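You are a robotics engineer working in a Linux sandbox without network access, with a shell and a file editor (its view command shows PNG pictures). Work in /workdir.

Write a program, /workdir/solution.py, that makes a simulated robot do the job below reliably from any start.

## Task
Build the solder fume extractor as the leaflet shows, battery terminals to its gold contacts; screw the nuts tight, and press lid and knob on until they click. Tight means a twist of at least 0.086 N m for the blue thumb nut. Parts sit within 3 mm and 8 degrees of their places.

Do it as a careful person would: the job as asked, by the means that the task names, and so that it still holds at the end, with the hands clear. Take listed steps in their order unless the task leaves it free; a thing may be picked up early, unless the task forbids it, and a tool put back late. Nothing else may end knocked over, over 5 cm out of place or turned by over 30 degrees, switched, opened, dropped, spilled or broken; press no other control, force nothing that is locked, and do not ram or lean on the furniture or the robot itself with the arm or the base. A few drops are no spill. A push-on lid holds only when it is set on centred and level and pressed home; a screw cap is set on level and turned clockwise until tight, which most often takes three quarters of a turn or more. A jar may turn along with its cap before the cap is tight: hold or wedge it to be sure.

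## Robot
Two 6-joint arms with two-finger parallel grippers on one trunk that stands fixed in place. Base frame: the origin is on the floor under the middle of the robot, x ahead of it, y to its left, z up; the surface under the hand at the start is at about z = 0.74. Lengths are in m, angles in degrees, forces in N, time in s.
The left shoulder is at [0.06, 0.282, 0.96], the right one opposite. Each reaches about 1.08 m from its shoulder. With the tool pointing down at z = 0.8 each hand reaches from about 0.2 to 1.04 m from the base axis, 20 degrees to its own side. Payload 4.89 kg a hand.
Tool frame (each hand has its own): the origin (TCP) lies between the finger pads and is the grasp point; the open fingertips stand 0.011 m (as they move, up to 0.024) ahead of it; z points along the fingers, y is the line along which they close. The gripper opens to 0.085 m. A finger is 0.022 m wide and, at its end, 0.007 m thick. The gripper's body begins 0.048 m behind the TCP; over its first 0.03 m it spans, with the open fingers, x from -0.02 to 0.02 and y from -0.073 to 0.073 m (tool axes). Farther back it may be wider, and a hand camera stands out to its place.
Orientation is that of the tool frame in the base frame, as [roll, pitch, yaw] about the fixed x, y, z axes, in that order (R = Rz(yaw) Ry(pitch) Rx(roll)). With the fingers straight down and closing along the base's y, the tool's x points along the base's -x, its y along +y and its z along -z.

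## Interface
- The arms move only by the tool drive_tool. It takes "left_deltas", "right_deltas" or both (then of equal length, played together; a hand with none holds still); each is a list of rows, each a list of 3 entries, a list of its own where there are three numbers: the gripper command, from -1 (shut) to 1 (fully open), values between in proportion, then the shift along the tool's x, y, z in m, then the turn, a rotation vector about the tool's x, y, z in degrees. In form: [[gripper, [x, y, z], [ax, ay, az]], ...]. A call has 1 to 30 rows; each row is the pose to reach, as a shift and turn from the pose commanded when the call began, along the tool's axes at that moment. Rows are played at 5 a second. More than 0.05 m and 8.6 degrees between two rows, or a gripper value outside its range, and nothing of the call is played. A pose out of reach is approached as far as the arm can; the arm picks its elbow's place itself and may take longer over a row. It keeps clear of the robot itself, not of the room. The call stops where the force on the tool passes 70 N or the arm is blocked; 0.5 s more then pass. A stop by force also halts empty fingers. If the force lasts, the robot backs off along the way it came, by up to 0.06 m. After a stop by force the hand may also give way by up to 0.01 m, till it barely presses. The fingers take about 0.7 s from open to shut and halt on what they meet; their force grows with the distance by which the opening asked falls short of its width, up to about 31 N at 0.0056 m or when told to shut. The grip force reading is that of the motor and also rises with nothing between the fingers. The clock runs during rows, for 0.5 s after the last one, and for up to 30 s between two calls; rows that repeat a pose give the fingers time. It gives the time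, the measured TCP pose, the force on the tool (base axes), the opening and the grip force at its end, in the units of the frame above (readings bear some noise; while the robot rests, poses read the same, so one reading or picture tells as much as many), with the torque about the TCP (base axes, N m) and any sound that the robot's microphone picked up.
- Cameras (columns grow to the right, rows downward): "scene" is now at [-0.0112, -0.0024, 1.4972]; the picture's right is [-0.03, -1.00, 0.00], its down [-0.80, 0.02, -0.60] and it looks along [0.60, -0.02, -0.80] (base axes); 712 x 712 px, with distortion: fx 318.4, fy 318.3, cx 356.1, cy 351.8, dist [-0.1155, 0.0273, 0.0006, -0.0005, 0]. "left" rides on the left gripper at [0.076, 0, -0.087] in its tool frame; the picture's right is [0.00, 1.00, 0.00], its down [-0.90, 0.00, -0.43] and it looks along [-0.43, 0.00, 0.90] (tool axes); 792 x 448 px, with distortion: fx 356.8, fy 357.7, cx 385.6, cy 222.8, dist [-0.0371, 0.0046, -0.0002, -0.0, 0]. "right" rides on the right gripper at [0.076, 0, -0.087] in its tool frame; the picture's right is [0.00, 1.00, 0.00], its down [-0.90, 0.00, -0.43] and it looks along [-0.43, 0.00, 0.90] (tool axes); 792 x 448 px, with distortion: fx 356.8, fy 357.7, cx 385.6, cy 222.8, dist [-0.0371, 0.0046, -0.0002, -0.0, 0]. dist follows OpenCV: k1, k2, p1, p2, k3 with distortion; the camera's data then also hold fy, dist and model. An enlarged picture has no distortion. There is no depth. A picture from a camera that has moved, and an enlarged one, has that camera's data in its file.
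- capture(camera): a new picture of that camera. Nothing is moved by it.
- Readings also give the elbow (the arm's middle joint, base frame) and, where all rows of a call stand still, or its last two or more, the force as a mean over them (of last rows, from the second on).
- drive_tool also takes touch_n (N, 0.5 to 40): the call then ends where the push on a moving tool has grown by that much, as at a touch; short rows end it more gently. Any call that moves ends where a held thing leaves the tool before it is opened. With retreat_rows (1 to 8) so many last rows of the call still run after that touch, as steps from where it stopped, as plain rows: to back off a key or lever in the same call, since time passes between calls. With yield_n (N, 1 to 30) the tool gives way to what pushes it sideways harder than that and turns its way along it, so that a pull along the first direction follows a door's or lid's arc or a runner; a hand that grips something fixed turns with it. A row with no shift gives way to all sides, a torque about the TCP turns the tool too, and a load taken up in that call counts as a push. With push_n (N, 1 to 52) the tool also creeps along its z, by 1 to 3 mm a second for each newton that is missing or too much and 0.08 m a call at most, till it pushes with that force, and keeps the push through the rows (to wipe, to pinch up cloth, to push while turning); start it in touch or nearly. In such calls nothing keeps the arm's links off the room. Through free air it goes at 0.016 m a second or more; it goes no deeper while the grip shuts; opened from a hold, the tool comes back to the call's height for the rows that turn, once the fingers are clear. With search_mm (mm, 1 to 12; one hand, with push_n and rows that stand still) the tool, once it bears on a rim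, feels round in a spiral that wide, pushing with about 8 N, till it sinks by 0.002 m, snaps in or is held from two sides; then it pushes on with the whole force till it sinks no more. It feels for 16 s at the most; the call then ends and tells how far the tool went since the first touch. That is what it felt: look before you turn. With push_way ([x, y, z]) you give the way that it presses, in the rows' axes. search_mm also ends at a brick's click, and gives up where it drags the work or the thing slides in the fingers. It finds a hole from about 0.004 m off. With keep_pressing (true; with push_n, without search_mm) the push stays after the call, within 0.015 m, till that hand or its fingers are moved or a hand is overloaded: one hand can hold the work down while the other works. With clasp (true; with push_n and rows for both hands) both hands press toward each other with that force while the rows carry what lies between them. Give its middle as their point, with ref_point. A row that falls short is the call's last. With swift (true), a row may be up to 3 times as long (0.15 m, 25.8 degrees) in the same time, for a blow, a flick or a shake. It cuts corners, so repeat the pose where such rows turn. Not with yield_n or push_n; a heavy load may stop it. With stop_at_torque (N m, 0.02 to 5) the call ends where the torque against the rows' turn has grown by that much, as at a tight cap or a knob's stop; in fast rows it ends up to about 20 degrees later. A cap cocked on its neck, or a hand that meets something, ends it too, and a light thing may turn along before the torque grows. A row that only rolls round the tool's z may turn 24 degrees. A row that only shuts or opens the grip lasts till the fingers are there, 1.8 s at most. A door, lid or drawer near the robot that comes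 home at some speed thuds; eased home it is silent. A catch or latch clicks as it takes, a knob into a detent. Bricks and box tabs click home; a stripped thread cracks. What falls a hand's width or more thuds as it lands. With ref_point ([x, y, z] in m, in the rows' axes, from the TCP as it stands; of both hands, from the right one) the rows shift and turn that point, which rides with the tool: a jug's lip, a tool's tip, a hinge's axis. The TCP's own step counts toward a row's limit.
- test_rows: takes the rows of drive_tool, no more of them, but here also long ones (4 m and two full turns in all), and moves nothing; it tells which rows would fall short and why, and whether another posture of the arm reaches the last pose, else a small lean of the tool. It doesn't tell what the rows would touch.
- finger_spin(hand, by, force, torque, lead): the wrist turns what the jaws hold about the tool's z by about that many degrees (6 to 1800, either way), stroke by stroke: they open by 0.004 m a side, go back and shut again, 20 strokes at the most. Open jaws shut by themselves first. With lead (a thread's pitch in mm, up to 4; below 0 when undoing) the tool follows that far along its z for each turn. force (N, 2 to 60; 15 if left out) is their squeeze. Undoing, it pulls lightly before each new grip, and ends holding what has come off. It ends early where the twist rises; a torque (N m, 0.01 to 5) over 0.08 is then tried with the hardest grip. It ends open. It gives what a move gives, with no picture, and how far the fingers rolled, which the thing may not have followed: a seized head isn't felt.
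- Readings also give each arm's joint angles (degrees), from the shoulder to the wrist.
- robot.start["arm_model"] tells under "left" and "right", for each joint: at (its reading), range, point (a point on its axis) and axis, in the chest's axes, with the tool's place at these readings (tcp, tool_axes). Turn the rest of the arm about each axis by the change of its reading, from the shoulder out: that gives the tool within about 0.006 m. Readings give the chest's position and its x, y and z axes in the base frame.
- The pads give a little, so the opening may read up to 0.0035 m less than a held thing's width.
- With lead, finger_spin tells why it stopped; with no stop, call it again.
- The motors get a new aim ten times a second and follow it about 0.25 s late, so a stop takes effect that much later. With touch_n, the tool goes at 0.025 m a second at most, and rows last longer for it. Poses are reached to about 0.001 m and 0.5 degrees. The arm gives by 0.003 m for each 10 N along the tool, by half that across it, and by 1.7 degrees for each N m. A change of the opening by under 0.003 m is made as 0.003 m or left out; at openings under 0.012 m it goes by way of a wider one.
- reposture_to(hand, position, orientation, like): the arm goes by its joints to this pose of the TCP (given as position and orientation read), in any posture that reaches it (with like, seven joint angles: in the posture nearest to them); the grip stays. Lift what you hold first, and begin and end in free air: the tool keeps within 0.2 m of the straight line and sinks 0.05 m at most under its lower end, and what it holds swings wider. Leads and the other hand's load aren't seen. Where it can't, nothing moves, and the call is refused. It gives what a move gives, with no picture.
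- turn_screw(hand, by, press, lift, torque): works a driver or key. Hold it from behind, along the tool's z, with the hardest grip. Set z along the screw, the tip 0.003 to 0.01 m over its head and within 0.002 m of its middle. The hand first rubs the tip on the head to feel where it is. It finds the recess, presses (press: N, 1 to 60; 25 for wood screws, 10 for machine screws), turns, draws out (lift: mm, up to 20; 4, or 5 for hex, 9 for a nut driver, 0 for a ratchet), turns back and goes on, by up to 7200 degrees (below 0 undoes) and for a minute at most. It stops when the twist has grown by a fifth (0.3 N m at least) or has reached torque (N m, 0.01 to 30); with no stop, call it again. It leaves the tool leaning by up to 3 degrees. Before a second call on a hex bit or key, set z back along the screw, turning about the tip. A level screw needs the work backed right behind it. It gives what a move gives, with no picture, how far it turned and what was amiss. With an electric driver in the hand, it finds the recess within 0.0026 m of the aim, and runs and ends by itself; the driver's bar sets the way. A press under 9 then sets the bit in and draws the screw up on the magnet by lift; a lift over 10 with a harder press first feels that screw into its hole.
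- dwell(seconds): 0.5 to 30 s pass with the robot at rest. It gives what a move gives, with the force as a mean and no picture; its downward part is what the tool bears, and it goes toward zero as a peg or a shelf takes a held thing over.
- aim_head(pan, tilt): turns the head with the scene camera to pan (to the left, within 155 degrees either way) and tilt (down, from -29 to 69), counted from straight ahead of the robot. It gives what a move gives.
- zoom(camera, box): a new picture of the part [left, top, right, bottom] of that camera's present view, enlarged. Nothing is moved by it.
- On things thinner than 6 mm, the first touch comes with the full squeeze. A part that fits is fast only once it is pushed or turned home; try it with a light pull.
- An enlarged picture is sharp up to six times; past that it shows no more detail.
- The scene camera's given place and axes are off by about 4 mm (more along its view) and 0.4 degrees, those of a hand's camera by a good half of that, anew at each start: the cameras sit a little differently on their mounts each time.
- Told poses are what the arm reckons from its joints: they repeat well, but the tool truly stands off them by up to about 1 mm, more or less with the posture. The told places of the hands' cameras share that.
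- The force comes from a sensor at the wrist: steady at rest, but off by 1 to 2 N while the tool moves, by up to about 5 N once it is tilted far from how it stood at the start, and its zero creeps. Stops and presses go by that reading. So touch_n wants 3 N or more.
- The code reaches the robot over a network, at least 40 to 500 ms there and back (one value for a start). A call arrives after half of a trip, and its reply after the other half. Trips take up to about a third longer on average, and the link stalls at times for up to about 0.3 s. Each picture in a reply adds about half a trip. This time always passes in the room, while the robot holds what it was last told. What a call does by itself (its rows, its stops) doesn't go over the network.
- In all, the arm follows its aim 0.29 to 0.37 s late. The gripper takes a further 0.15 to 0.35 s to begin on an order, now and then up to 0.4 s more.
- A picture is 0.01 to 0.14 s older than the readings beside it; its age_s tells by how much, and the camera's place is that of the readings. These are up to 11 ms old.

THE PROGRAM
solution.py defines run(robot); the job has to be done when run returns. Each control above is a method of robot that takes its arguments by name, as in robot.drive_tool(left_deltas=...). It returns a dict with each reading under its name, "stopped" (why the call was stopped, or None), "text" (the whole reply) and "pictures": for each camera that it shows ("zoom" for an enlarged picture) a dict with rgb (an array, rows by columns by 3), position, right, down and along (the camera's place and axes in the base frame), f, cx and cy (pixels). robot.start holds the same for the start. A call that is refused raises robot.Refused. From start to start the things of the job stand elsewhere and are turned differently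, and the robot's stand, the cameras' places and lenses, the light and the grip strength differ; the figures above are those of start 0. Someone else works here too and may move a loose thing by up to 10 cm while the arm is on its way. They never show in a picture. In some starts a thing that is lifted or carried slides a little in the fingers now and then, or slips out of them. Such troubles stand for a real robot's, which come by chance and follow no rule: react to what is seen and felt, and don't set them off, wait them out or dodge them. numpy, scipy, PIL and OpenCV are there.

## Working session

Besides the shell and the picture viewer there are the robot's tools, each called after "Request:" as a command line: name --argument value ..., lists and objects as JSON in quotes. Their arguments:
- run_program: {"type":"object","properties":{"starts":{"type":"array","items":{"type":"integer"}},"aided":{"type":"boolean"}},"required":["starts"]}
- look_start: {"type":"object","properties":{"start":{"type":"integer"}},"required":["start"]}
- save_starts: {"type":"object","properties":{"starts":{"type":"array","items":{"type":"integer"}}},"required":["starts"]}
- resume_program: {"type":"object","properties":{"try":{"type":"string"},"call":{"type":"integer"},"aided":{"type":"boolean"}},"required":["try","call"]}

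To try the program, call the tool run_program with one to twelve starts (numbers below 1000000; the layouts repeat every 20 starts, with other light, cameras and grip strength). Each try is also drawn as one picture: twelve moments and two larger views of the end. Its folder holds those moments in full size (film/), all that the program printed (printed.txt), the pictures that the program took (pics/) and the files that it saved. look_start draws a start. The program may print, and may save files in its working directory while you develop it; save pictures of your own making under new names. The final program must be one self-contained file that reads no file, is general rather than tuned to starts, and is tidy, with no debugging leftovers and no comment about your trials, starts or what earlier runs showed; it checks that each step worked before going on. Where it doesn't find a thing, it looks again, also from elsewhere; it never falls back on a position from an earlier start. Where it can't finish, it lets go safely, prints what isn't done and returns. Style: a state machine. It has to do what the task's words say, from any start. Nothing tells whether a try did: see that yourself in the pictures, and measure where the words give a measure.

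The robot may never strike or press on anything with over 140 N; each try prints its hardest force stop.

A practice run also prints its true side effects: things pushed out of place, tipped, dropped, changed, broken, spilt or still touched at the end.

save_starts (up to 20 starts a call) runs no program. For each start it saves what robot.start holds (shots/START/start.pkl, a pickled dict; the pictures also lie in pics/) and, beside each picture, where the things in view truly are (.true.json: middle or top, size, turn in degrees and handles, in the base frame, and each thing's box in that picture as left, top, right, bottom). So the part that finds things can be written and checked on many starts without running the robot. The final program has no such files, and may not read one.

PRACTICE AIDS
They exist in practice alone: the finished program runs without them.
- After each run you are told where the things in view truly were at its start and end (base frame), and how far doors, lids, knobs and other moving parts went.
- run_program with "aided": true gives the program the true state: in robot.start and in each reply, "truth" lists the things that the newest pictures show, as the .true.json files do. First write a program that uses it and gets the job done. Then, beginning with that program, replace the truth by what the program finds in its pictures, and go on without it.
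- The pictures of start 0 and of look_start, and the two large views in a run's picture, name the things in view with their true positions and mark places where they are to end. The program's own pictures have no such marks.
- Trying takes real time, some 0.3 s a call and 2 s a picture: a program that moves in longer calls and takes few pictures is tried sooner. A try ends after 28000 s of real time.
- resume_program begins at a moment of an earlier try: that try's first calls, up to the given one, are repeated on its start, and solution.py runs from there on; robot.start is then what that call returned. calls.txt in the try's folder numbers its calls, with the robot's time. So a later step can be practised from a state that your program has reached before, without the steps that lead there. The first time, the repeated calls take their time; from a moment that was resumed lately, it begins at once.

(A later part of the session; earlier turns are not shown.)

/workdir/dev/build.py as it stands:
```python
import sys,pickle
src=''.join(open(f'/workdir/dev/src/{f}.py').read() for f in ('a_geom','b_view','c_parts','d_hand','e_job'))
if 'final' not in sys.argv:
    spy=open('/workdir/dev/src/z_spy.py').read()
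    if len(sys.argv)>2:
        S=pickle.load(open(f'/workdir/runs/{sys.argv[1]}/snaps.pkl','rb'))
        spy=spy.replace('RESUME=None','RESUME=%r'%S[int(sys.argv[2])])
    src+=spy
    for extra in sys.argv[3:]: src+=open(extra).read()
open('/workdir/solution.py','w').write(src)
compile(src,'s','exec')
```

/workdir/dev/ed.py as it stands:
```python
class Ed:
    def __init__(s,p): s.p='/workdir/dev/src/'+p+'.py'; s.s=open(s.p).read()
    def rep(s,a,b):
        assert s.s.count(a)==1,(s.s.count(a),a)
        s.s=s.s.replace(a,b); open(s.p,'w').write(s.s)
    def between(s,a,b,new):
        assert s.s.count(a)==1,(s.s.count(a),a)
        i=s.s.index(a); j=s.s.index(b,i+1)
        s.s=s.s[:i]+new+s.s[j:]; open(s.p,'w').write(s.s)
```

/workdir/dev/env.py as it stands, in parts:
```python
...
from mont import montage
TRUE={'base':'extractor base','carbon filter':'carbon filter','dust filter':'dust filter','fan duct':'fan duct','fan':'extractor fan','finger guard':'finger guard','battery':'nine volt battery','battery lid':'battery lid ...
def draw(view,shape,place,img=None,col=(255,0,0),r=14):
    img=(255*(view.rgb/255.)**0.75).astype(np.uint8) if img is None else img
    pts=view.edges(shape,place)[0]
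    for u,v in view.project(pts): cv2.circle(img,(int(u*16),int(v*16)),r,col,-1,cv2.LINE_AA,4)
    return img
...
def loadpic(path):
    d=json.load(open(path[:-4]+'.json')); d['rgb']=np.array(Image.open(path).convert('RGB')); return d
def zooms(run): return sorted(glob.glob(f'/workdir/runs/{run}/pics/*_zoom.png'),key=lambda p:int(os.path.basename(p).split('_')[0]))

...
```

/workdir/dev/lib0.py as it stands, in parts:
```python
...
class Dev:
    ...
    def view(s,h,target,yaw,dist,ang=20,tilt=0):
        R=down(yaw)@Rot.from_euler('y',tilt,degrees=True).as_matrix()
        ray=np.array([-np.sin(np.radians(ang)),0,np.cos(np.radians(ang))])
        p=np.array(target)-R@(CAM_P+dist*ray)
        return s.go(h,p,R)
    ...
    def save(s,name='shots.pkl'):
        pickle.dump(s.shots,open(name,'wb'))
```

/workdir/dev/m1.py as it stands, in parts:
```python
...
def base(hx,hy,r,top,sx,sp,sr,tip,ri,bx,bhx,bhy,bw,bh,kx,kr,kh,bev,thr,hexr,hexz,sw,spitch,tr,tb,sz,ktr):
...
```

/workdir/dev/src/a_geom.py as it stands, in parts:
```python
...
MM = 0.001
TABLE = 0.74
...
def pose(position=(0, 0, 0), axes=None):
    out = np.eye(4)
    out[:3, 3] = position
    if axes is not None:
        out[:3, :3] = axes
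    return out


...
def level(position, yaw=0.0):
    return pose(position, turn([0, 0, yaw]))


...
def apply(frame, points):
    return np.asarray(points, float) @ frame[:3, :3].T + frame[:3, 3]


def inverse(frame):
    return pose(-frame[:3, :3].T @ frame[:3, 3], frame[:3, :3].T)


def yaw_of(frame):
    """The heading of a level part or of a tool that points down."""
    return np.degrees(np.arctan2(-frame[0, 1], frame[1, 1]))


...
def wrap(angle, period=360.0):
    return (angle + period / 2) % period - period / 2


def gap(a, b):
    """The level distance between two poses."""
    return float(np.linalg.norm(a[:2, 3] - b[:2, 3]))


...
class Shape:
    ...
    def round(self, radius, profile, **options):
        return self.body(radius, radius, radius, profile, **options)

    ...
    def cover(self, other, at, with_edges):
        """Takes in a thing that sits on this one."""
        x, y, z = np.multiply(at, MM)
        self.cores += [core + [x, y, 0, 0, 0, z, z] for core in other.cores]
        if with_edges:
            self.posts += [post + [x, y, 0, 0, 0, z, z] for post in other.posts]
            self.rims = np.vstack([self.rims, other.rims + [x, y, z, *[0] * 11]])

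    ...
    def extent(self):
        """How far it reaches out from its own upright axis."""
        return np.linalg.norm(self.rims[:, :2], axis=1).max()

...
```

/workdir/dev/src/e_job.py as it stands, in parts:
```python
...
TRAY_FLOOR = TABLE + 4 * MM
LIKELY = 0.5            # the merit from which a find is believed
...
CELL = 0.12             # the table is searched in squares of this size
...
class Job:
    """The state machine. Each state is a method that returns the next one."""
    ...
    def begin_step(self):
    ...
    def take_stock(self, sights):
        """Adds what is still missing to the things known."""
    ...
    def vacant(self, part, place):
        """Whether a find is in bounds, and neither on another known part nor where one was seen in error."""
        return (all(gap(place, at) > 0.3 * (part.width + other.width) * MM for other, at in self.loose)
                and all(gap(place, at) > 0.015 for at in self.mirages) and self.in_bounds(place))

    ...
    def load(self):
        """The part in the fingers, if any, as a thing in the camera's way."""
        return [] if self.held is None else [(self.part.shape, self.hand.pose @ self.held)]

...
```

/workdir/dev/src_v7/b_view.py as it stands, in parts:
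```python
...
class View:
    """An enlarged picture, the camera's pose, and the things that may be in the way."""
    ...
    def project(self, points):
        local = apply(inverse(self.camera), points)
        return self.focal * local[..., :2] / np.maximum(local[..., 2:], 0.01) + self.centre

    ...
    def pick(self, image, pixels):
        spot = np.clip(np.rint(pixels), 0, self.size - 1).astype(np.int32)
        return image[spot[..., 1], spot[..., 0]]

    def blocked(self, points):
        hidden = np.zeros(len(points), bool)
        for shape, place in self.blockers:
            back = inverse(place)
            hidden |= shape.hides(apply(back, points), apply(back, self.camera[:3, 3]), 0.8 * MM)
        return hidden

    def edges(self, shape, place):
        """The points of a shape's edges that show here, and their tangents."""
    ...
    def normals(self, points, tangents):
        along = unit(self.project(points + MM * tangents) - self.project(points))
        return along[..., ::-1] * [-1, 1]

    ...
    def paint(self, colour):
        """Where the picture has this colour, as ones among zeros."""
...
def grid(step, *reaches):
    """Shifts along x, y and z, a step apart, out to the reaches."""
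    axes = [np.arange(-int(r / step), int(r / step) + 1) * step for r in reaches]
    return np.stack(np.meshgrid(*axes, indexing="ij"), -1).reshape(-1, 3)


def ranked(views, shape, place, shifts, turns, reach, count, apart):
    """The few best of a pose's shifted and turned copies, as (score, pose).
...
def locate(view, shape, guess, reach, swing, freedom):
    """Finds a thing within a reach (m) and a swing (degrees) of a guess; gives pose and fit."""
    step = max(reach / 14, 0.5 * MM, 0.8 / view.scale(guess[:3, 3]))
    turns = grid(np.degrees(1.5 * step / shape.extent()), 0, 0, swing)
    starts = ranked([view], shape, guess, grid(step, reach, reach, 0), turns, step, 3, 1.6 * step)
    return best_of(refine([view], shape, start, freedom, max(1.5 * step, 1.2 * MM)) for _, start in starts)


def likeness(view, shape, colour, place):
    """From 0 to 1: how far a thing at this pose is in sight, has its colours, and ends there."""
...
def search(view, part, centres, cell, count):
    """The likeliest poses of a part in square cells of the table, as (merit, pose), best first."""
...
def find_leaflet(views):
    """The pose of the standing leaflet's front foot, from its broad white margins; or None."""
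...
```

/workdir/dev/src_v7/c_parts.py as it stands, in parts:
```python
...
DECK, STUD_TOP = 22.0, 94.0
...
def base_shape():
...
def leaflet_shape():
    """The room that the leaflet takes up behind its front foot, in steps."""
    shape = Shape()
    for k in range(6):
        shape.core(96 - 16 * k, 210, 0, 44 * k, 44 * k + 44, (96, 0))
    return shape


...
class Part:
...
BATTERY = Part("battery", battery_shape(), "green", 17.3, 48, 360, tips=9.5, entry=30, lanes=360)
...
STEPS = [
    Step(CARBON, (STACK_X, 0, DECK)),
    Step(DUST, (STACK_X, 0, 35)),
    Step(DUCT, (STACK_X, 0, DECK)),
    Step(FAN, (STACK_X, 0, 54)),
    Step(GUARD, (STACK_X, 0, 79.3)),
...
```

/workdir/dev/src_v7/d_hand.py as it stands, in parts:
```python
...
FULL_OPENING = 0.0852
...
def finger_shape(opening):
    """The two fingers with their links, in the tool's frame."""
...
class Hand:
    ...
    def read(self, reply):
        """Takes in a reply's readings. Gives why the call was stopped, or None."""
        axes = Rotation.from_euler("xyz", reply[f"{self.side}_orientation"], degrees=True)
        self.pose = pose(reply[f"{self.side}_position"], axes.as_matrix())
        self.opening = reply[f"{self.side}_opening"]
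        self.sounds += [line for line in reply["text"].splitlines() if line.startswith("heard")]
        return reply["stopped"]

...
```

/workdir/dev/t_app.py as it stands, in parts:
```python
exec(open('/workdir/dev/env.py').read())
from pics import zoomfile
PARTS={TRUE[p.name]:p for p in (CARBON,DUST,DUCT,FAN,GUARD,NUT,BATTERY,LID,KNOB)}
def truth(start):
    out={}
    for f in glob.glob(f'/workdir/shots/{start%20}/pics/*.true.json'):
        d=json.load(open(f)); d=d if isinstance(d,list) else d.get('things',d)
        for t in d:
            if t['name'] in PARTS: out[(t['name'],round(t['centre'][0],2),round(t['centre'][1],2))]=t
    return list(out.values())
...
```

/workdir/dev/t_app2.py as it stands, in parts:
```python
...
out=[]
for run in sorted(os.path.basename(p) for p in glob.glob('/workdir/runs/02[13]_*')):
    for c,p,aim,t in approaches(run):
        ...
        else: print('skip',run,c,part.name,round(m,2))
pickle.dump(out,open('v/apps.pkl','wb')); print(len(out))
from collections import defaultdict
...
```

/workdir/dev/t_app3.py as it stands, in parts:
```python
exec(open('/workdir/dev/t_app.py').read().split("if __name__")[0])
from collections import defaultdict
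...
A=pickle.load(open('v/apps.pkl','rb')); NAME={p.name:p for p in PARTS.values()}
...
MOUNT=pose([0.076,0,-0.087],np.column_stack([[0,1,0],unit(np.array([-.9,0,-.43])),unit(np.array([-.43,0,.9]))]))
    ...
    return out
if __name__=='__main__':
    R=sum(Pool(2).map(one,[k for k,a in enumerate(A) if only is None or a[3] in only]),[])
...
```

```bash
cd /workdir/dev; cat > t_app4.py <<'E'
exec(open('/workdir/dev/t_app3.py').read().split("def one")[0])
n=0
for k,a in enumerate(A):
    run,c,p,name,aim,pl,m=a
    if name!='battery' or run[-3:] not in('101','102','105'): continue
    part=BATTERY; shape=part.shape; v=View(loadpic(p)); v.blockers.append((finger_shape(FULL_OPENING),v.told@inverse(MOUNT)))
    rng=np.random.default_rng(k)
    for j in range(6):
        spot=np.array([*(pl[:2,3]+rng.uniform(-0.014,0.014,2)),TABLE+4*MM])
        f=search(v,part,spot[None],0.04,1); q=f[0][1]
        if gap(q,pl)<0.003 and abs(wrap(yaw_of(q)-yaw_of(pl)))<3: continue
        n+=1
        if n>4: break
        step=2.2*MM; turns=grid(np.degrees(2*step/shape.extent()),0,0,180)
        spots=spot+grid(step,0.02,0.02,0)
        radius, height = 0.9 * shape.cores[0][2:4].min(), 0.8 * shape.cores[0][6]
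        ring = np.array([[radius * np.cos(a), radius * np.sin(a), height] for a in np.arange(12) * np.pi / 6])
        spots = spots[v.pick(v.paint(part.colour), v.project(spots[:, None] + ring)).mean(1) > 0.4]
        mid=spots.mean(0)
        print(run,'true yaw %.1f merit %.2f'%(yaw_of(pl),m),'turn step %.1f'%(turns[1,2]-turns[0,2]),'nearest spot %.1f'%(np.linalg.norm(spots[:,:2]-pl[:2,3],axis=1).min()*1000))
        print('   ranked',[(round(float(s),2),round(gap(q,pl)*1000),round(wrap(yaw_of(q)-yaw_of(pl))),round(likeness(v,shape,'green',q),2)) for s,q in ranked([v],shape,pose(mid),spots-mid,turns,step,8,14*MM)])
        print('   finds',[(round(s,2),round(gap(q,pl)*1000),round(wrap(yaw_of(q)-yaw_of(pl)))) for s,q in f])
E
OMP_NUM_THREADS=1 python3 t_app4.py
```

```text
021_start101 true yaw -90.0 merit 0.97 turn step 9.4 nearest spot 1.2
   ranked [(1.06, 5, 174, 0.51), (1.04, 5, 15, 1.0), (0.95, 11, 90, 1.0), (0.94, 8, -88, 0.73), (0.78, 2, -13, 1.0), (0.69, 13, 81, 0.79), (0.66, 13, -176, 0.72), (0.65, 7, -158, 0.4)]
   finds [(0.65, 9, 90), (0.59, 3, -180), (0.5, 4, 13), (0.46, 2, -11), (0.44, 7, -90)]
021_start101 true yaw -90.0 merit 0.97 turn step 9.4 nearest spot 0.2
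   ranked [(1.04, 3, 15, 1.0), (1.01, 4, -176, 0.73), (0.94, 7, -92, 0.56), (0.93, 11, 90, 0.98), (0.8, 3, -13, 1.0), (0.67, 14, -176, 0.66), (0.62, 13, 81, 0.69), (0.57, 6, 156, 0.62)]
   finds [(0.61, 1, -4), (0.6, 9, 90), (0.59, 3, -180), (0.48, 5, 11), (0.44, 6, -90)]
021_start101 true yaw -90.0 merit 0.97 turn step 9.4 nearest spot 0.6
   ranked [(1.07, 6, 174, 0.4), (1.05, 5, 15, 1.0), (0.94, 8, -92, 0.62), (0.93, 10, 90, 1.0), (0.79, 3, -13, 1.0), (0.66, 14, -176, 0.87), (0.65, 7, -158, 0.39), (0.6, 13, 90, 0.7)]
   finds [(0.63, 9, 90), (0.6, 3, -180), (0.55, 4, -7), (0.48, 4, 13), (0.44, 7, -90)]
021_start101 true yaw -90.0 merit 0.97 turn step 9.4 nearest spot 0.5
   ranked [(1.07, 6, 174, 0.39), (1.05, 5, 15, 1.0), (0.93, 9, -88, 0.73), (0.92, 11, 90, 0.98), (0.79, 3, -13, 1.0), (0.65, 7, -158, 0.4), (0.59, 14, 81, 0.66), (0.51, 21, 174, 0.86)]
   finds [(0.61, 9, 90), (0.6, 3, -180), (0.55, 4, -7), (0.51, 4, 14), (0.44, 7, -90)]
```

```bash
cd /workdir/dev; grep -n "def field" -A16 src/b_view.py; cat > t_app5.py <<'E'
exec(open('/workdir/dev/t_app3.py').read().split("def one")[0])
ims=[]
for k,a in enumerate(A):
    run,c,p,name,aim,pl,m=a
    if name!='battery' or run[-3:] not in('101','102','105','110'): continue
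    shape=BATTERY.shape; v=View(loadpic(p)); v.blockers.append((finger_shape(FULL_OPENING),v.told@inverse(MOUNT)))
    step=2.2*MM; row=[]
    for a in (-19,-14,-9,-4.5,0,4.5,9,14,19,90,-90,180):
        s,q=ranked([v],shape,pl,grid(step,0.012,0.012,0),np.array([[0,0,a]]),step,1,14*MM)[0]; row.append('%g:%.2f(%d)'%(a,s,len(v.edges(shape,q)[0])))
    print(run,' '.join(row))
    im=draw(v,shape,pl,r=8); u=v.project(pl[:3,3]).astype(int); ims.append(cv2.resize(im[max(u[1]-60,0):u[1]+60,u[0]-80:u[0]+80],(640,480),interpolation=cv2.INTER_CUBIC))
Image.fromarray(np.vstack([np.hstack(ims[:2]),np.hstack(ims[2:4])])).save('v/m.png')
E
OMP_NUM_THREADS=1 python3 t_app5.py
```

```text
72:    def field(self, blur):
73-        """Edge strength and direction (as a doubled angle), spread over so many pixels."""
74-        blur = round(max(blur, 0.5) * 2) / 2
75-        if blur not in self._fields:
76-            across = cv2.Sobel(np.log(self.tones), cv2.CV_32F, 1, 0) / 8
77-            down = cv2.Sobel(np.log(self.tones), cv2.CV_32F, 0, 1) / 8
78-            power = (across ** 2 + down ** 2).sum(2) + 0.03 ** 2
79-            doubled = np.dstack([(across ** 2 - down ** 2).sum(2), 2 * (across * down).sum(2)])
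80-            spread = cv2.GaussianBlur(doubled / power[..., None], (0, 0), blur)
81-            self._fields[blur] = spread * np.hypot(1.0, blur / 1.8)
82-        return self._fields[blur]
83-
84-    def paint(self, colour):
85-        """Where the picture has this colour, as ones among zeros."""
86-        if colour not in self._paints:
87-            hue, saturation, value = cv2.split(cv2.cvtColor((self.tones - 25) / 255, cv2.COLOR_RGB2HSV))
88-            mask = np.ones(hue.shape, np.float32)
021_start101 -19:0.65(155) -14:0.77(155) -9:0.96(155) -4.5:1.13(186) 0:1.15(186) 4.5:1.07(186) 9:1.06(186) 14:1.10(155) 19:0.94(155) 90:0.91(186) -90:0.93(186) 180:1.08(186)
021_start102 -19:0.66(155) -14:0.78(155) -9:0.95(186) -4.5:1.04(186) 0:1.15(186) 4.5:1.06(186) 9:1.18(155) 14:1.10(155) 19:0.94(155) 90:0.91(186) -90:0.88(186) 180:1.08(186)
021_start105 -19:0.68(155) -14:0.76(155) -9:0.96(155) -4.5:1.15(186) 0:1.17(186) 4.5:1.09(186) 9:0.94(186) 14:1.11(155) 19:0.95(155) 90:0.93(187) -90:0.94(187) 180:1.09(186)
021_start110 -19:0.65(155) -14:0.75(155) -9:0.99(155) -4.5:1.13(186) 0:1.15(186) 4.5:1.06(186) 9:0.88(186) 14:1.08(155) 19:0.91(155) 90:0.91(187) -90:0.89(187) 180:1.10(186)
```

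View /workdir/dev/v/m.png

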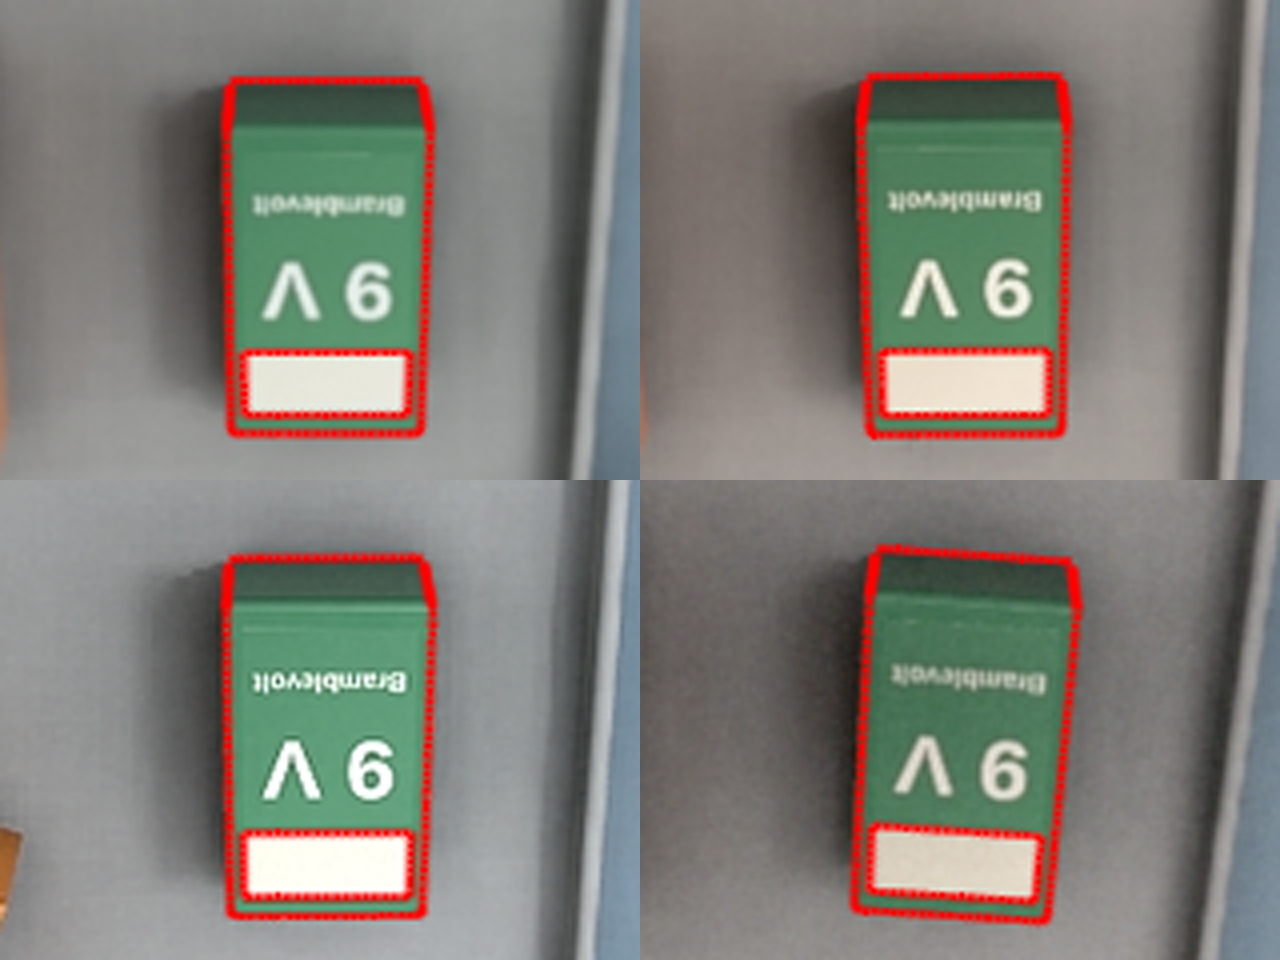

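```bash
cd /workdir/dev; python3 - <<'E'
from ed import Ed
Ed('b_view').rep("""    swing = 4 if part.symmetry else 0
    for _, start in sorted(hits, key=lambda hit: -hit[0])[:count + 4]:
        place, share = locate(view, shape, start, 1.2 * step, swing, (3, 3, 1, 0, 0, swing))
""","""    reach, swing = (2.4 * step, 4) if part.symmetry else (1.2 * step, 0)
    for _, start in sorted(hits, key=lambda hit: -hit[0])[:count + 4]:
        place, share = locate(view, shape, start, reach, 4 * swing, (3, 3, 1, 0, 0, swing))
""")
E
OMP_NUM_THREADS=1 python3 t_app3.py "battery,battery lid,fan duct,fan,finger guard"
cat > t_head.py <<'E'
import sys
SRC=sys.argv[1]
exec(open('/workdir/dev/t_app.py').read().split("if __name__")[0].replace("env.py').read()","env.py').read().replace('dev/src/','dev/'+SRC+'/')"))
exec(open(f'/workdir/dev/{SRC}/e_job.py').read())
from multiprocessing import Pool
def basetruth(start):
    d=json.load(open(f'/workdir/shots/{start%20}/pics/000_scene.true.json'))['things']
    return [t for t in d if t['name']=='extractor base'][0]
def one(run):
    start=int(run.split('start')[1]); T=truth(start)
    j=Job.__new__(Job); j.todo=list(STEPS); j.assembly=Part("base", base_shape(), "black", DECK, 92, 360)
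    j.base=None; j.base_lost=True; j.loose=[]; j.held=None; j.begin_step()
    strips = [level([0.62, y, TABLE]) for y in (0.31, 0.07, -0.17, -0.41)]
    views=[View(loadpic(p)) for p in zooms(run)[:4]]; t0=time.process_time()
    foot=find_leaflet(views); j.leaflet=[] if foot is None else [(leaflet_shape(),foot)]
    cells = [[x * CELL, y * CELL, 0] for x in range(-2, 3) for y in (-0.5, 0.5)]
    j.take_stock([(view, apply(strip, cells)) for view, strip in zip(views, strips)]); t0=time.process_time()-t0
    b=basetruth(start); msg=[]; offs=[]
    if j.base is None: return '%s no base'%run
    for p,pl in j.loose:
        t=min((t for t in T if PARTS[t['name']].name==p.name),key=lambda t:np.linalg.norm(pl[:2,3]-t['centre'][:2]))
        off=np.linalg.norm(pl[:2,3]-t['centre'][:2])*1000; dy=abs(wrap(yaw_of(pl)-t['yaw'],p.symmetry)) if p.symmetry else 0
        offs.append(off)
        if off>21 or dy>5: msg.append('%s off %.0f yaw %.0f'%(p.name,off,dy))
    return '%s n %d base %.0f mm %.1f deg z %.0f max off %.0f t %.0f %s'%(run[-3:],len(j.loose),np.linalg.norm(j.base[:2,3]-b['centre'][:2])*1000,wrap(yaw_of(j.base)-b['yaw']),min(pl[2,3] for _,pl in j.loose)*1000,max(offs),t0,msg)
if __name__=='__main__':
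    for r in Pool(2).imap(one,sorted(os.path.basename(p) for p in glob.glob('/workdir/runs/02[13]_*'))): print(r,flush=True)
E
OMP_NUM_THREADS=1 python3 t_head.py src > v/head_new.txt 2>&1; cat v/head_new.txt
```

```text
Still running in the background as job /tmp/bash_jobs.1000/d42b97afdfb9 (pid 9171).
```

```bash
cat /tmp/bash_jobs.1000/d42b97afdfb9/stdout /tmp/bash_jobs.1000/d42b97afdfb9/stderr; cat /workdir/dev/v/head_new.txt; ps aux | grep t_ | head
```

```text
fan duct       144/144 ok, min merit ok 0.98, t 1.66 []
fan            144/144 ok, min merit ok 0.94, t 1.83 []
finger guard   144/144 ok, min merit ok 0.98, t 2.07 []
battery        144/144 ok, min merit ok 0.70, t 1.01 []
battery lid    156/156 ok, min merit ok 0.94, t 1.16 []
100 n 12 base 4 mm -0.4 deg z 742 max off 6 t 60 []
101 n 12 base 8 mm -0.7 deg z 743 max off 12 t 64 []
102 n 12 base 6 mm -0.2 deg z 740 max off 8 t 61 []
103 n 12 base 0 mm -0.4 deg z 740 max off 4 t 59 []
104 n 12 base 4 mm 0.0 deg z 738 max off 7 t 64 []
105 n 12 base 8 mm -0.2 deg z 742 max off 13 t 64 []
106 n 12 base 2 mm -0.1 deg z 737 max off 8 t 63 []
107 n 12 base 4 mm 0.3 deg z 741 max off 9 t 49 []
108 n 12 base 7 mm 0.3 deg z 743 max off 8 t 66 []
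109 n 12 base 2 mm -0.1 deg z 739 max off 4 t 60 []
110 n 12 base 8 mm -0.2 deg z 742 max off 13 t 60 []
111 n 12 base 16 mm -0.5 deg z 744 max off 18 t 65 []
root        28  0.0  0.0      0     0 ?        I<   Dec24   0:00 [kworker/R-inet_frag_wq]
root        31  0.0  0.0      0     0 ?        I<   Dec24   0:00 [kworker/R-cgroup_pidlist_destroy]
root        46  0.0  0.0      0     0 ?        I<   Dec24   0:00 [kworker/R-blkcg_punt_bio]
root      9045  0.0  0.0      0     0 ?        I    00:27   0:00 [kworker/1:0-cgroup_pidlist_destroy]
root      9164  0.0  0.0      0     0 ?        I    00:37   0:00 [kworker/1:1-cgroup_pidlist_destroy]
root      9182  0.0  0.0      0     0 ?        I    00:47   0:00 [kworker/0:0-cgroup_pidlist_destroy]
agent     9458  0.0  0.0   4320  2704 ?        S    00:54   0:00 grep t_
```

```bash
cd /workdir/dev; python3 - <<'E'
from ed import Ed
Ed('e_job').rep("""        for cells, size in ((guess[None, :3, 3], 0.04), (guess[:3, 3] + grid(0.09, 0.1, 0.1, 0), 0.09)):
            for merit, place in search(view, part, cells, size, 1):
                if merit > LIKELY and self.vacant(part, place):
                    self.at = place
                    self.loose.append((part, place))
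                    return self.measure
        self.mirages.append(guess)
""","""        spot = np.array([*guess[:2, 3], TRAY_FLOOR])
        finds = (search(view, part, [spot], 0.04, 1)
                 + search(view, part, spot + grid(0.09, 0.1, 0.1, 0), 0.09, 4))
        for merit, place in sorted(finds, key=lambda find: gap(find[1], guess) - find[0]):
            if merit > LIKELY and self.vacant(part, place):
                self.at = place
                self.loose.append((part, place))
                return self.measure
        self.mirages.append(guess)
""")
E
cat > t_app6.py <<'E'
exec(open('/workdir/dev/t_app3.py').read().split("def one")[0])
def things(start): return json.load(open(f'/workdir/shots/{start%20}/pics/000_scene.true.json'))['things']
def one(k):
    run,c,p,name,aim,pl,m=A[k]; part=NAME[name]; start=int(run[-3:]); v=View(loadpic(p))
    b=[t for t in things(start) if t['name']=='extractor base'][0]; sh=base_shape()
    for st in STEPS[:[s.part for s in STEPS].index(part)]: sh.cover(st.part.shape,st.seat,False)
    v.blockers+=[(finger_shape(FULL_OPENING),v.told@inverse(MOUNT)),(sh,level([*b['centre'][:2],TABLE],b['yaw']))]
    foot=find_leaflet([View(loadpic(q)) for q in zooms(run)[:4]])
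    if foot is not None: v.blockers.append((leaflet_shape(),foot))
    others=[t for t in truth(start) if t['name']==TRUE[name] and np.linalg.norm(pl[:2,3]-t['centre'][:2])>0.015]
    rng=np.random.default_rng(k); a=rng.uniform(0,7); r=[0,0.027,rng.uniform(0.02,0.08)][k%3]
    xy=aim[:2] if r==0 else pl[:2,3]+r*np.array([np.cos(a),np.sin(a)])
    spot=np.array([*xy,TABLE+4*MM]); guess=pose(spot); t=time.process_time()
    finds=search(v,part,[spot],0.04,1)+search(v,part,spot+grid(0.09,0.1,0.1,0),0.09,4); t=time.process_time()-t
    finds=[f for f in sorted(finds,key=lambda f:gap(f[1],guess)-f[0]) if all(np.linalg.norm(f[1][:2,3]-o['centre'][:2])>0.011 for o in others)]
    right=lambda q: gap(q,pl)<0.003 and (not part.symmetry or abs(wrap(yaw_of(q)-yaw_of(pl),part.symmetry))<3)
    good=[f for f in finds if f[0]>0.5]; ok=bool(good) and right(good[0][1])
    rival=max([f[0] for f in finds if gap(f[1],pl)>0.006]+[0])
    return name,ok,good[0][0] if good else 0,t,run,c,rival,r
if __name__=='__main__':
    R=Pool(2).map(one,[k for k,a in enumerate(A) if only is None or a[3] in only],chunksize=1)
    D=defaultdict(list)
    for r in R: D[r[0]].append(r)
    for k,v in D.items():
        bad=[r for r in v if not r[1]]
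        print('%-14s %d/%d ok, min merit %.2f, best rival %.2f, least lead %.2f t %.1f'%(k,len(v)-len(bad),len(v),min(r[2] for r in v if r[1]),max(r[6] for r in v),min(r[2]-r[6] for r in v if r[1]),np.mean([r[3] for r in v])),[(r[4][-3:],r[5],round(r[2],2),round(r[7],3)) for r in bad][:8])
E
sleep 240; tail -n 12 v/head_new.txt
```

```text
109 n 12 base 2 mm -0.1 deg z 739 max off 4 t 60 []
110 n 12 base 8 mm -0.2 deg z 742 max off 13 t 60 []
111 n 12 base 16 mm -0.5 deg z 744 max off 18 t 65 []
112 n 12 base 1 mm -0.1 deg z 741 max off 5 t 58 []
113 n 12 base 2 mm -0.0 deg z 737 max off 5 t 59 []
114 n 12 base 3 mm -0.2 deg z 741 max off 5 t 56 []
115 n 12 base 4 mm 0.4 deg z 741 max off 9 t 56 []
116 n 12 base 7 mm 0.2 deg z 741 max off 7 t 60 []
117 n 12 base 1 mm 0.3 deg z 741 max off 5 t 61 []
118 n 12 base 4 mm -0.0 deg z 740 max off 5 t 58 []
119 n 12 base 11 mm -0.1 deg z 731 max off 19 t 60 []
120 n 12 base 3 mm 0.3 deg z 739 max off 9 t 52 []
```

```bash
cd /workdir/dev; sleep 60; tail -n 3 v/head_new.txt; OMP_NUM_THREADS=1 python3 t_app6.py > v/app6.txt 2>&1; cat v/app6.txt
```

```text
121 n 12 base 7 mm -0.2 deg z 742 max off 10 t 54 []
122 n 12 base 4 mm -0.6 deg z 739 max off 8 t 55 []
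123 n 12 base 8 mm -0.3 deg z 742 max off 8 t 56 []
carbon filter  24/24 ok, min merit 0.69, best rival 0.54, least lead 0.16 t 1.4 []
dust filter    24/24 ok, min merit 0.93, best rival 0.47, least lead 0.53 t 0.9 []
fan duct       24/24 ok, min merit 0.98, best rival 0.42, least lead 0.58 t 5.0 []
fan            24/24 ok, min merit 0.94, best rival 0.22, least lead 0.75 t 6.3 []
finger guard   24/24 ok, min merit 0.98, best rival 0.46, least lead 0.54 t 6.5 []
thumb nut      96/96 ok, min merit 0.72, best rival 0.38, least lead 0.40 t 0.6 []
battery        24/24 ok, min merit 0.72, best rival 0.70, least lead 0.28 t 2.8 []
battery lid    26/26 ok, min merit 0.94, best rival 0.65, least lead 0.34 t 4.1 []
speed knob     24/24 ok, min merit 0.76, best rival 0.55, least lead 0.26 t 2.0 []
```

```bash
cd /workdir/dev; python3 build.py final; awk 'length>110' ../solution.py | wc -l; diff final_v7.py ../solution.py; cp ../solution.py final_v8.py; cp -r src src_v8
```

```text
0
531c531
<     swing = 4 if part.symmetry else 0
---
>     reach, swing = (2.4 * step, 4) if part.symmetry else (1.2 * step, 0)
533c533
<         place, share = locate(view, shape, start, 1.2 * step, swing, (3, 3, 1, 0, 0, swing))
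---
>         place, share = locate(view, shape, start, reach, 4 * swing, (3, 3, 1, 0, 0, swing))
1328,1333c1328,1335
<         for cells, size in ((guess[None, :3, 3], 0.04), (guess[:3, 3] + grid(0.09, 0.1, 0.1, 0), 0.09)):
<             for merit, place in search(view, part, cells, size, 1):
<                 if merit > LIKELY and self.vacant(part, place):
<                     self.at = place
<                     self.loose.append((part, place))
<                     return self.measure
---
>         spot = np.array([*guess[:2, 3], TRAY_FLOOR])
>         finds = (search(view, part, [spot], 0.04, 1)
>                  + search(view, part, spot + grid(0.09, 0.1, 0.1, 0), 0.09, 4))
>         for merit, place in sorted(finds, key=lambda find: gap(find[1], guess) - find[0]):
>             if merit > LIKELY and self.vacant(part, place):
>                 self.at = place
>                 self.loose.append((part, place))
>                 return self.measure
```

Request:
run_program --starts '[152,153,154,155,156,157,158,159,160,161,162,163]'

```text
start 152: the simulator could not run this start; take another

start 153: the simulator could not run this start; take another

start 154: the simulator could not run this start; take another

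start 155: the simulator could not run this start; take another

start 156: the simulator could not run this start; take another

start 157: the simulator could not run this start; take another

start 158: the simulator could not run this start; take another

start 159: the simulator could not run this start; take another

start 160: the simulator could not run this start; take another

start 161: the simulator could not run this start; take another

start 162: the simulator could not run this start; take another

start 163: the simulator could not run this start; take another
```

```bash
cd /workdir; df -h /workdir /tmp | cat; free -m; ls -d runs/024* 2>/dev/null | head -13; ls -la runs/024_start152 2>/dev/null; du -sh runs; ps aux --sort=-%cpu | head -4 | cut -c1-180; python3 -c "
import solution; print('imports fine')"; rm -rf __pycache__
```

```text
Filesystem      Size  Used Avail Use% Mounted on
/dev/vda        252G  7.0G   75G   9% /
/dev/vda        252G  7.0G   75G   9% /
               total        used        free      shared  buff/cache   available
Mem:            3984         306        3732          13         139        3678
Swap:              0           0           0
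runs/024_start152
runs/024_start153
runs/024_start154
runs/024_start155
runs/024_start156
runs/024_start157
runs/024_start158
runs/024_start159
runs/024_start160
runs/024_start161
runs/024_start162
runs/024_start163
total 100
drwxr-xr-x   4 agent agent  4096 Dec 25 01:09 .
drwxr-xr-x 121 agent agent  4096 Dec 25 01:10 ..
drwxr-xr-x   2 agent agent  4096 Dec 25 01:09 .link
drwxr-xr-x   2 agent agent  4096 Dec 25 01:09 pics
-rw-r--r--   1 agent agent     0 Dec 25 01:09 printed.txt
-rw-r--r--   1 agent agent 82765 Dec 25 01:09 solution.py
5.5G	runs
USER       PID %CPU %MEM    VSZ   RSS TTY      STAT START   TIME COMMAND
root         1  0.3  0.3  67448 15288 ?        S<Ll Dec24   4:10 /process_api --firecracker-init --addr 0.0.0.0:2024 --max-ws-buffer-size 32768 --block-local-connections --log-vsoc
root      9869  0.1  0.0      0     0 ?        I    01:25   0:00 [kworker/0:2-virtio_vsock]
imports fine
```

```bash
cd /workdir; for d in runs/024*; do echo "$d pics: $(ls $d/pics | wc -l) last: $(ls -t $d/pics | head -1) $(stat -c %y $d/pics | cut -c12-19) printed: $(wc -c < $d/printed.txt)"; done
```

```text
runs/024_start152 pics: 20 last: 000_left.json 01:09:32 printed: 0
runs/024_start153 pics: 20 last: 000_left.json 01:10:14 printed: 0
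runs/024_start154 pics: 20 last: 000_left.json 01:09:35 printed: 0
runs/024_start155 pics: 20 last: 000_left.json 01:09:35 printed: 0
runs/024_start156 pics: 20 last: 000_left.json 01:10:59 printed: 0
runs/024_start157 pics: 20 last: 000_left.json 01:10:18 printed: 0
runs/024_start158 pics: 20 last: 000_left.json 01:10:15 printed: 0
runs/024_start159 pics: 20 last: 000_left.json 01:09:34 printed: 0
runs/024_start160 pics: 20 last: 000_left.json 01:10:53 printed: 0
runs/024_start161 pics: 20 last: 000_left.json 01:10:53 printed: 0
runs/024_start162 pics: 20 last: 000_left.json 01:10:55 printed: 0
runs/024_start163 pics: 20 last: 000_left.json 01:10:17 printed: 0
```

```bash
cd /workdir/dev; cp final_v7.py ../solution.py; cat > t_prof.py <<'E'
import sys; sys.argv=['x',sys.argv[1]]
exec(open('t_head.py').read().split("if __name__=='__main__':")[0])
import cProfile,pstats
pr=cProfile.Profile(); pr.enable(); print(one('023_start119')); pr.disable()
import io; s=io.StringIO(); pstats.Stats(pr,stream=s).sort_stats('cumtime').print_stats(24); print('\n'.join(l[:60]+l[60:].split('/')[-1][:60] for l in s.getvalue().split('\n')[6:32]))
E
OMP_NUM_THREADS=1 python3 t_prof.py src_v7 | head -1 & OMP_NUM_THREADS=1 python3 t_prof.py src; wait
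```

```text
119 n 12 base 12 mm -0.0 deg z 731 max off 19 t 40 []
119 n 12 base 11 mm -0.1 deg z 731 max off 19 t 57 []
        1    0.000    0.000   57.746   57.746 <string>:9(one)
        1    0.001    0.001   57.539   57.539 <string>:126(take_stock)
       40    0.150    0.004   57.538    1.438 /workdir/dev/sb_view.py:245(search)
      166    0.003    0.000   39.372    0.237 /workdir/dev/sb_view.py:210(locate)
      291    0.139    0.000   34.040    0.117 /workdir/dev/sb_view.py:179(ranked)
     4631    2.628    0.001   22.912    0.005 /workdir/dev/sb_view.py:161(edge_scores)
    36574    6.790    0.000   18.163    0.000 /workdir/dev/sa_geom.py:255(hides)
     8117    0.223    0.000   18.063    0.002 /workdir/dev/sb_view.py:59(edges)
260467/178867    0.055    0.000   16.791    0.000 {built-in method builtins.max}
      166    0.000    0.000   16.756    0.101 /workdir/dev/sb_view.py:199(best_of)
      664    0.002    0.000   16.754    0.025 /workdir/dev/sb_view.py:215(<genexpr>)
      498    0.115    0.000   16.752    0.034 /workdir/dev/sb_view.py:140(refine)
     3486    0.164    0.000   16.368    0.005 /workdir/dev/sb_view.py:113(edge_equations)
   712418   16.291    0.000   16.291    0.000 {method 'reduce' of 'numpy.ufunc' objects}
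    10251    0.096    0.000   15.995    0.002 /workdir/dev/sb_view.py:52(blocked)
     3486    1.437    0.000    7.934    0.002 /workdir/dev/sb_view.py:94(offsets)
    36915    3.835    0.000    6.653    0.000 /workdir/dev/sb_view.py:32(project)
     6653    3.565    0.001    5.084    0.001 /workdir/dev/sb_view.py:48(pick)
    14920    1.271    0.000    4.634    0.000 /workdir/dev/sb_view.py:45(inside)
    10458    4.265    0.000    4.265    0.000 {built-in method scipy.ndimage._nd_image.geometric_transform}
    27674    0.020    0.000    4.123    0.000 {method 'sum' of 'numpy.ndarray' objects}
   380480    0.152    0.000    3.773    0.000 {method 'min' of 'numpy.ndarray' objects}
```

```bash
cd /workdir/dev; python3 - <<'E'
from ed import Ed
e=Ed('a_geom')
e.between("        hidden = np.zeros(len(points), bool)\n        starts, rays","\n\n\n# ----------------------------------------------------------------- vision" if "- vision" in e.s else "        return hidden\n",
'''        x, y, half_x, half_y, radius, low, high = np.transpose(self.cores)
        starts, rays = points.T, (eye - points).T + 1e-9
        enter, leave = 0.0, 1.0
        for start, ray, least, most in zip(starts, rays, (x - half_x, y - half_y, low),
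                                           (x + half_x, y + half_y, high)):
            near, far = (least[:, None] - margin - start) / ray, (most[:, None] + margin - start) / ray
            enter, leave = np.maximum(enter, np.minimum(near, far)), np.minimum(leave, np.maximum(near, far))
        core, met = np.nonzero(leave > enter)
        hidden = np.zeros(len(points), bool)
        if len(met):
            share = np.linspace(enter[core, met], leave[core, met], 9)
            over_x = np.abs(starts[0, met] + share * rays[0, met] - x[core]) - (half_x - radius)[core]
            over_y = np.abs(starts[1, met] + share * rays[1, met] - y[core]) - (half_y - radius)[core]
            nearest = (over_x.clip(0) ** 2 + over_y.clip(0) ** 2).min(0)
            hidden[met[nearest <= (radius + margin).clip(0)[core] ** 2]] = True
''')
e.rep("from scipy.ndimage import map_coordinates\n","")
v=Ed('b_view')
v.rep('''        profile = np.stack([map_coordinates(self.tones[..., c], [spots[..., 1], spots[..., 0]],
                                            order=1, mode="nearest").mean(2) for c in range(3)], -1)
''','''        profile = sum(cv2.remap(self.tones, lane, None, cv2.INTER_LINEAR, borderMode=cv2.BORDER_REPLICATE)
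                      for lane in np.float32([spots - 2 * beside, spots, spots + 2 * beside]))
''')
v.rep('''        beside = normals[:, ::-1] * [-1, 1]
        spots = (pixels[:, None, None] + steps[:, None, None] * normals[:, None, None]
                 + np.array([-2.0, 0.0, 2.0])[:, None] * beside[:, None, None])
''','''        spots = pixels[:, None] + steps[:, None] * normals[:, None]
        beside = normals[:, None, ::-1] * [-1, 1]
''')
v.between("    doubled = np.column_stack([normals[:, 0] ** 2","def grid(",'''    doubled = np.column_stack([normals[:, 0] ** 2 - normals[:, 1] ** 2, 2 * normals.prod(1)])
    local = np.float32(apply(inverse(view.camera), points).T)
    scores = []
    for block in np.array_split(np.float32(shifts @ view.camera[:3, :3]), len(shifts) // 500 + 1):
        right, down, depth = block.T[..., None] + local[:, None]
        scale = view.focal / np.maximum(depth, 0.01)
        found = cv2.remap(field, right * scale + float(view.centre[0]), down * scale + float(view.centre[1]),
                          cv2.INTER_NEAREST)
        scores.append(found.reshape(len(block), -1) @ doubled.ravel() / len(points))
    return np.concatenate(scores)


''')
E
tail -n 24 src/a_geom.py; cat > t_eq.py <<'E'
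import sys,numpy as np,pickle,time
def load(src):
    g={}; exec(open('/workdir/dev/env.py').read().replace('dev/src/','dev/'+src+'/'),g); return g
O,N=load('src_v8'),load('src')
A=pickle.load(open('v/apps.pkl','rb')); rng=np.random.default_rng(0); T=[0,0]; dh=ds=0; dp=[]
for a in A[::6]:
    res=[]
    for k,g in enumerate((O,N)):
        part=[s.part for s in g['STEPS'] if s.part.name==a[3]][0]; v=g['View'](g['loadpic'](a[2])); pl=a[5]
        v.blockers+=[(g['base_shape'](),g['level'](pl[:3,3]+[-0.07,0.0,0],30)),(g['leaflet_shape'](),g['level']([0.85,0,0.74]))]
        t=time.process_time(); pts=pl[:3,3]+np.random.default_rng(1).uniform(-0.2,0.2,(600,3)); h=v.blocked(pts); v.blockers=v.blockers[1:]
        p,tg=v.edges(part.shape,pl); s=g['edge_scores'](v,p,tg,g['grid'](0.0022,0.06,0.06,0),0.0022)
        q,sh=g['locate'](v,part.shape,g['shifted'](pl,[0.001,0.001,0]),0.003,4,(3,3,1,0,0,4 if part.symmetry else 0)); T[k]+=time.process_time()-t
        res.append((h,s,q,sh))
    dh+=(res[0][0]!=res[1][0]).sum(); ds=max(ds,np.abs(res[0][1]-res[1][1]).max()); dp.append((np.linalg.norm(res[0][2][:3,3]-res[1][2][:3,3])*1000,abs(res[0][3]-res[1][3])))
print('hides differ',dh,'max score diff',ds,'pose diff mm / share: max',np.max(dp,0),'median',np.median(dp,0),'time',T)
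E
OMP_NUM_THREADS=1 python3 t_eq.py;  OMP_NUM_THREADS=1 python3 t_prof.py src | head -16
```

```text
                points.append(np.column_stack([np.tile(spot, (count, 1)), heights]))
                tangents.append(np.tile(UP, (count, 1)))
        return np.vstack(points), np.vstack(tangents)

    def hides(self, points, eye, margin):
        """Which of the points lie behind a core, grown by the margin, as seen from the eye."""
        x, y, half_x, half_y, radius, low, high = np.transpose(self.cores)
        starts, rays = points.T, (eye - points).T + 1e-9
        enter, leave = 0.0, 1.0
        for start, ray, least, most in zip(starts, rays, (x - half_x, y - half_y, low),
                                           (x + half_x, y + half_y, high)):
            near, far = (least[:, None] - margin - start) / ray, (most[:, None] + margin - start) / ray
            enter, leave = np.maximum(enter, np.minimum(near, far)), np.minimum(leave, np.maximum(near, far))
        core, met = np.nonzero(leave > enter)
        hidden = np.zeros(len(points), bool)
        if len(met):
            share = np.linspace(enter[core, met], leave[core, met], 9)
            over_x = np.abs(starts[0, met] + share * rays[0, met] - x[core]) - (half_x - radius)[core]
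            over_y = np.abs(starts[1, met] + share * rays[1, met] - y[core]) - (half_y - radius)[core]
            nearest = (over_x.clip(0) ** 2 + over_y.clip(0) ** 2).min(0)
            hidden[met[nearest <= (radius + margin).clip(0)[core] ** 2]] = True
        return hidden


hides differ 0 max score diff 0.0010283105229232509 pose diff mm / share: max [0.10846526 0.00952381] median [0.0103228 0.       ] time [10.891492807, 5.055850739000007]
119 n 12 base 11 mm -0.1 deg z 731 max off 19 t 22 []
        1    0.000    0.000   22.017   22.017 <string>:9(one)
        1    0.001    0.001   21.837   21.837 <string>:126(take_stock)
       40    0.166    0.004   21.835    0.546 /workdir/dev/sb_view.py:248(search)
      166    0.003    0.000   13.744    0.083 /workdir/dev/sb_view.py:213(locate)
      291    0.079    0.000   11.495    0.040 /workdir/dev/sb_view.py:182(ranked)
     8117    0.234    0.000    7.627    0.001 /workdir/dev/sb_view.py:59(edges)
79956/62028    0.017    0.000    6.910    0.000 {built-in method builtins.max}
      166    0.000    0.000    6.900    0.042 /workdir/dev/sb_view.py:202(best_of)
      664    0.002    0.000    6.898    0.010 /workdir/dev/sb_view.py:218(<genexpr>)
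      498    0.115    0.000    6.895    0.014 /workdir/dev/sb_view.py:139(refine)
     4631    3.229    0.001    6.548    0.001 /workdir/dev/sb_view.py:160(edge_scores)
     3486    0.170    0.000    6.532    0.002 /workdir/dev/sb_view.py:112(edge_equations)
    36574    3.217    0.000    4.083    0.000 /workdir/dev/sa_geom.py:254(hides)
     8848    1.429    0.000    3.501    0.000 /workdir/dev/sa_geom.py:227(edges)
    10251    0.104    0.000    3.303    0.000 /workdir/dev/sb_view.py:52(blocked)
```

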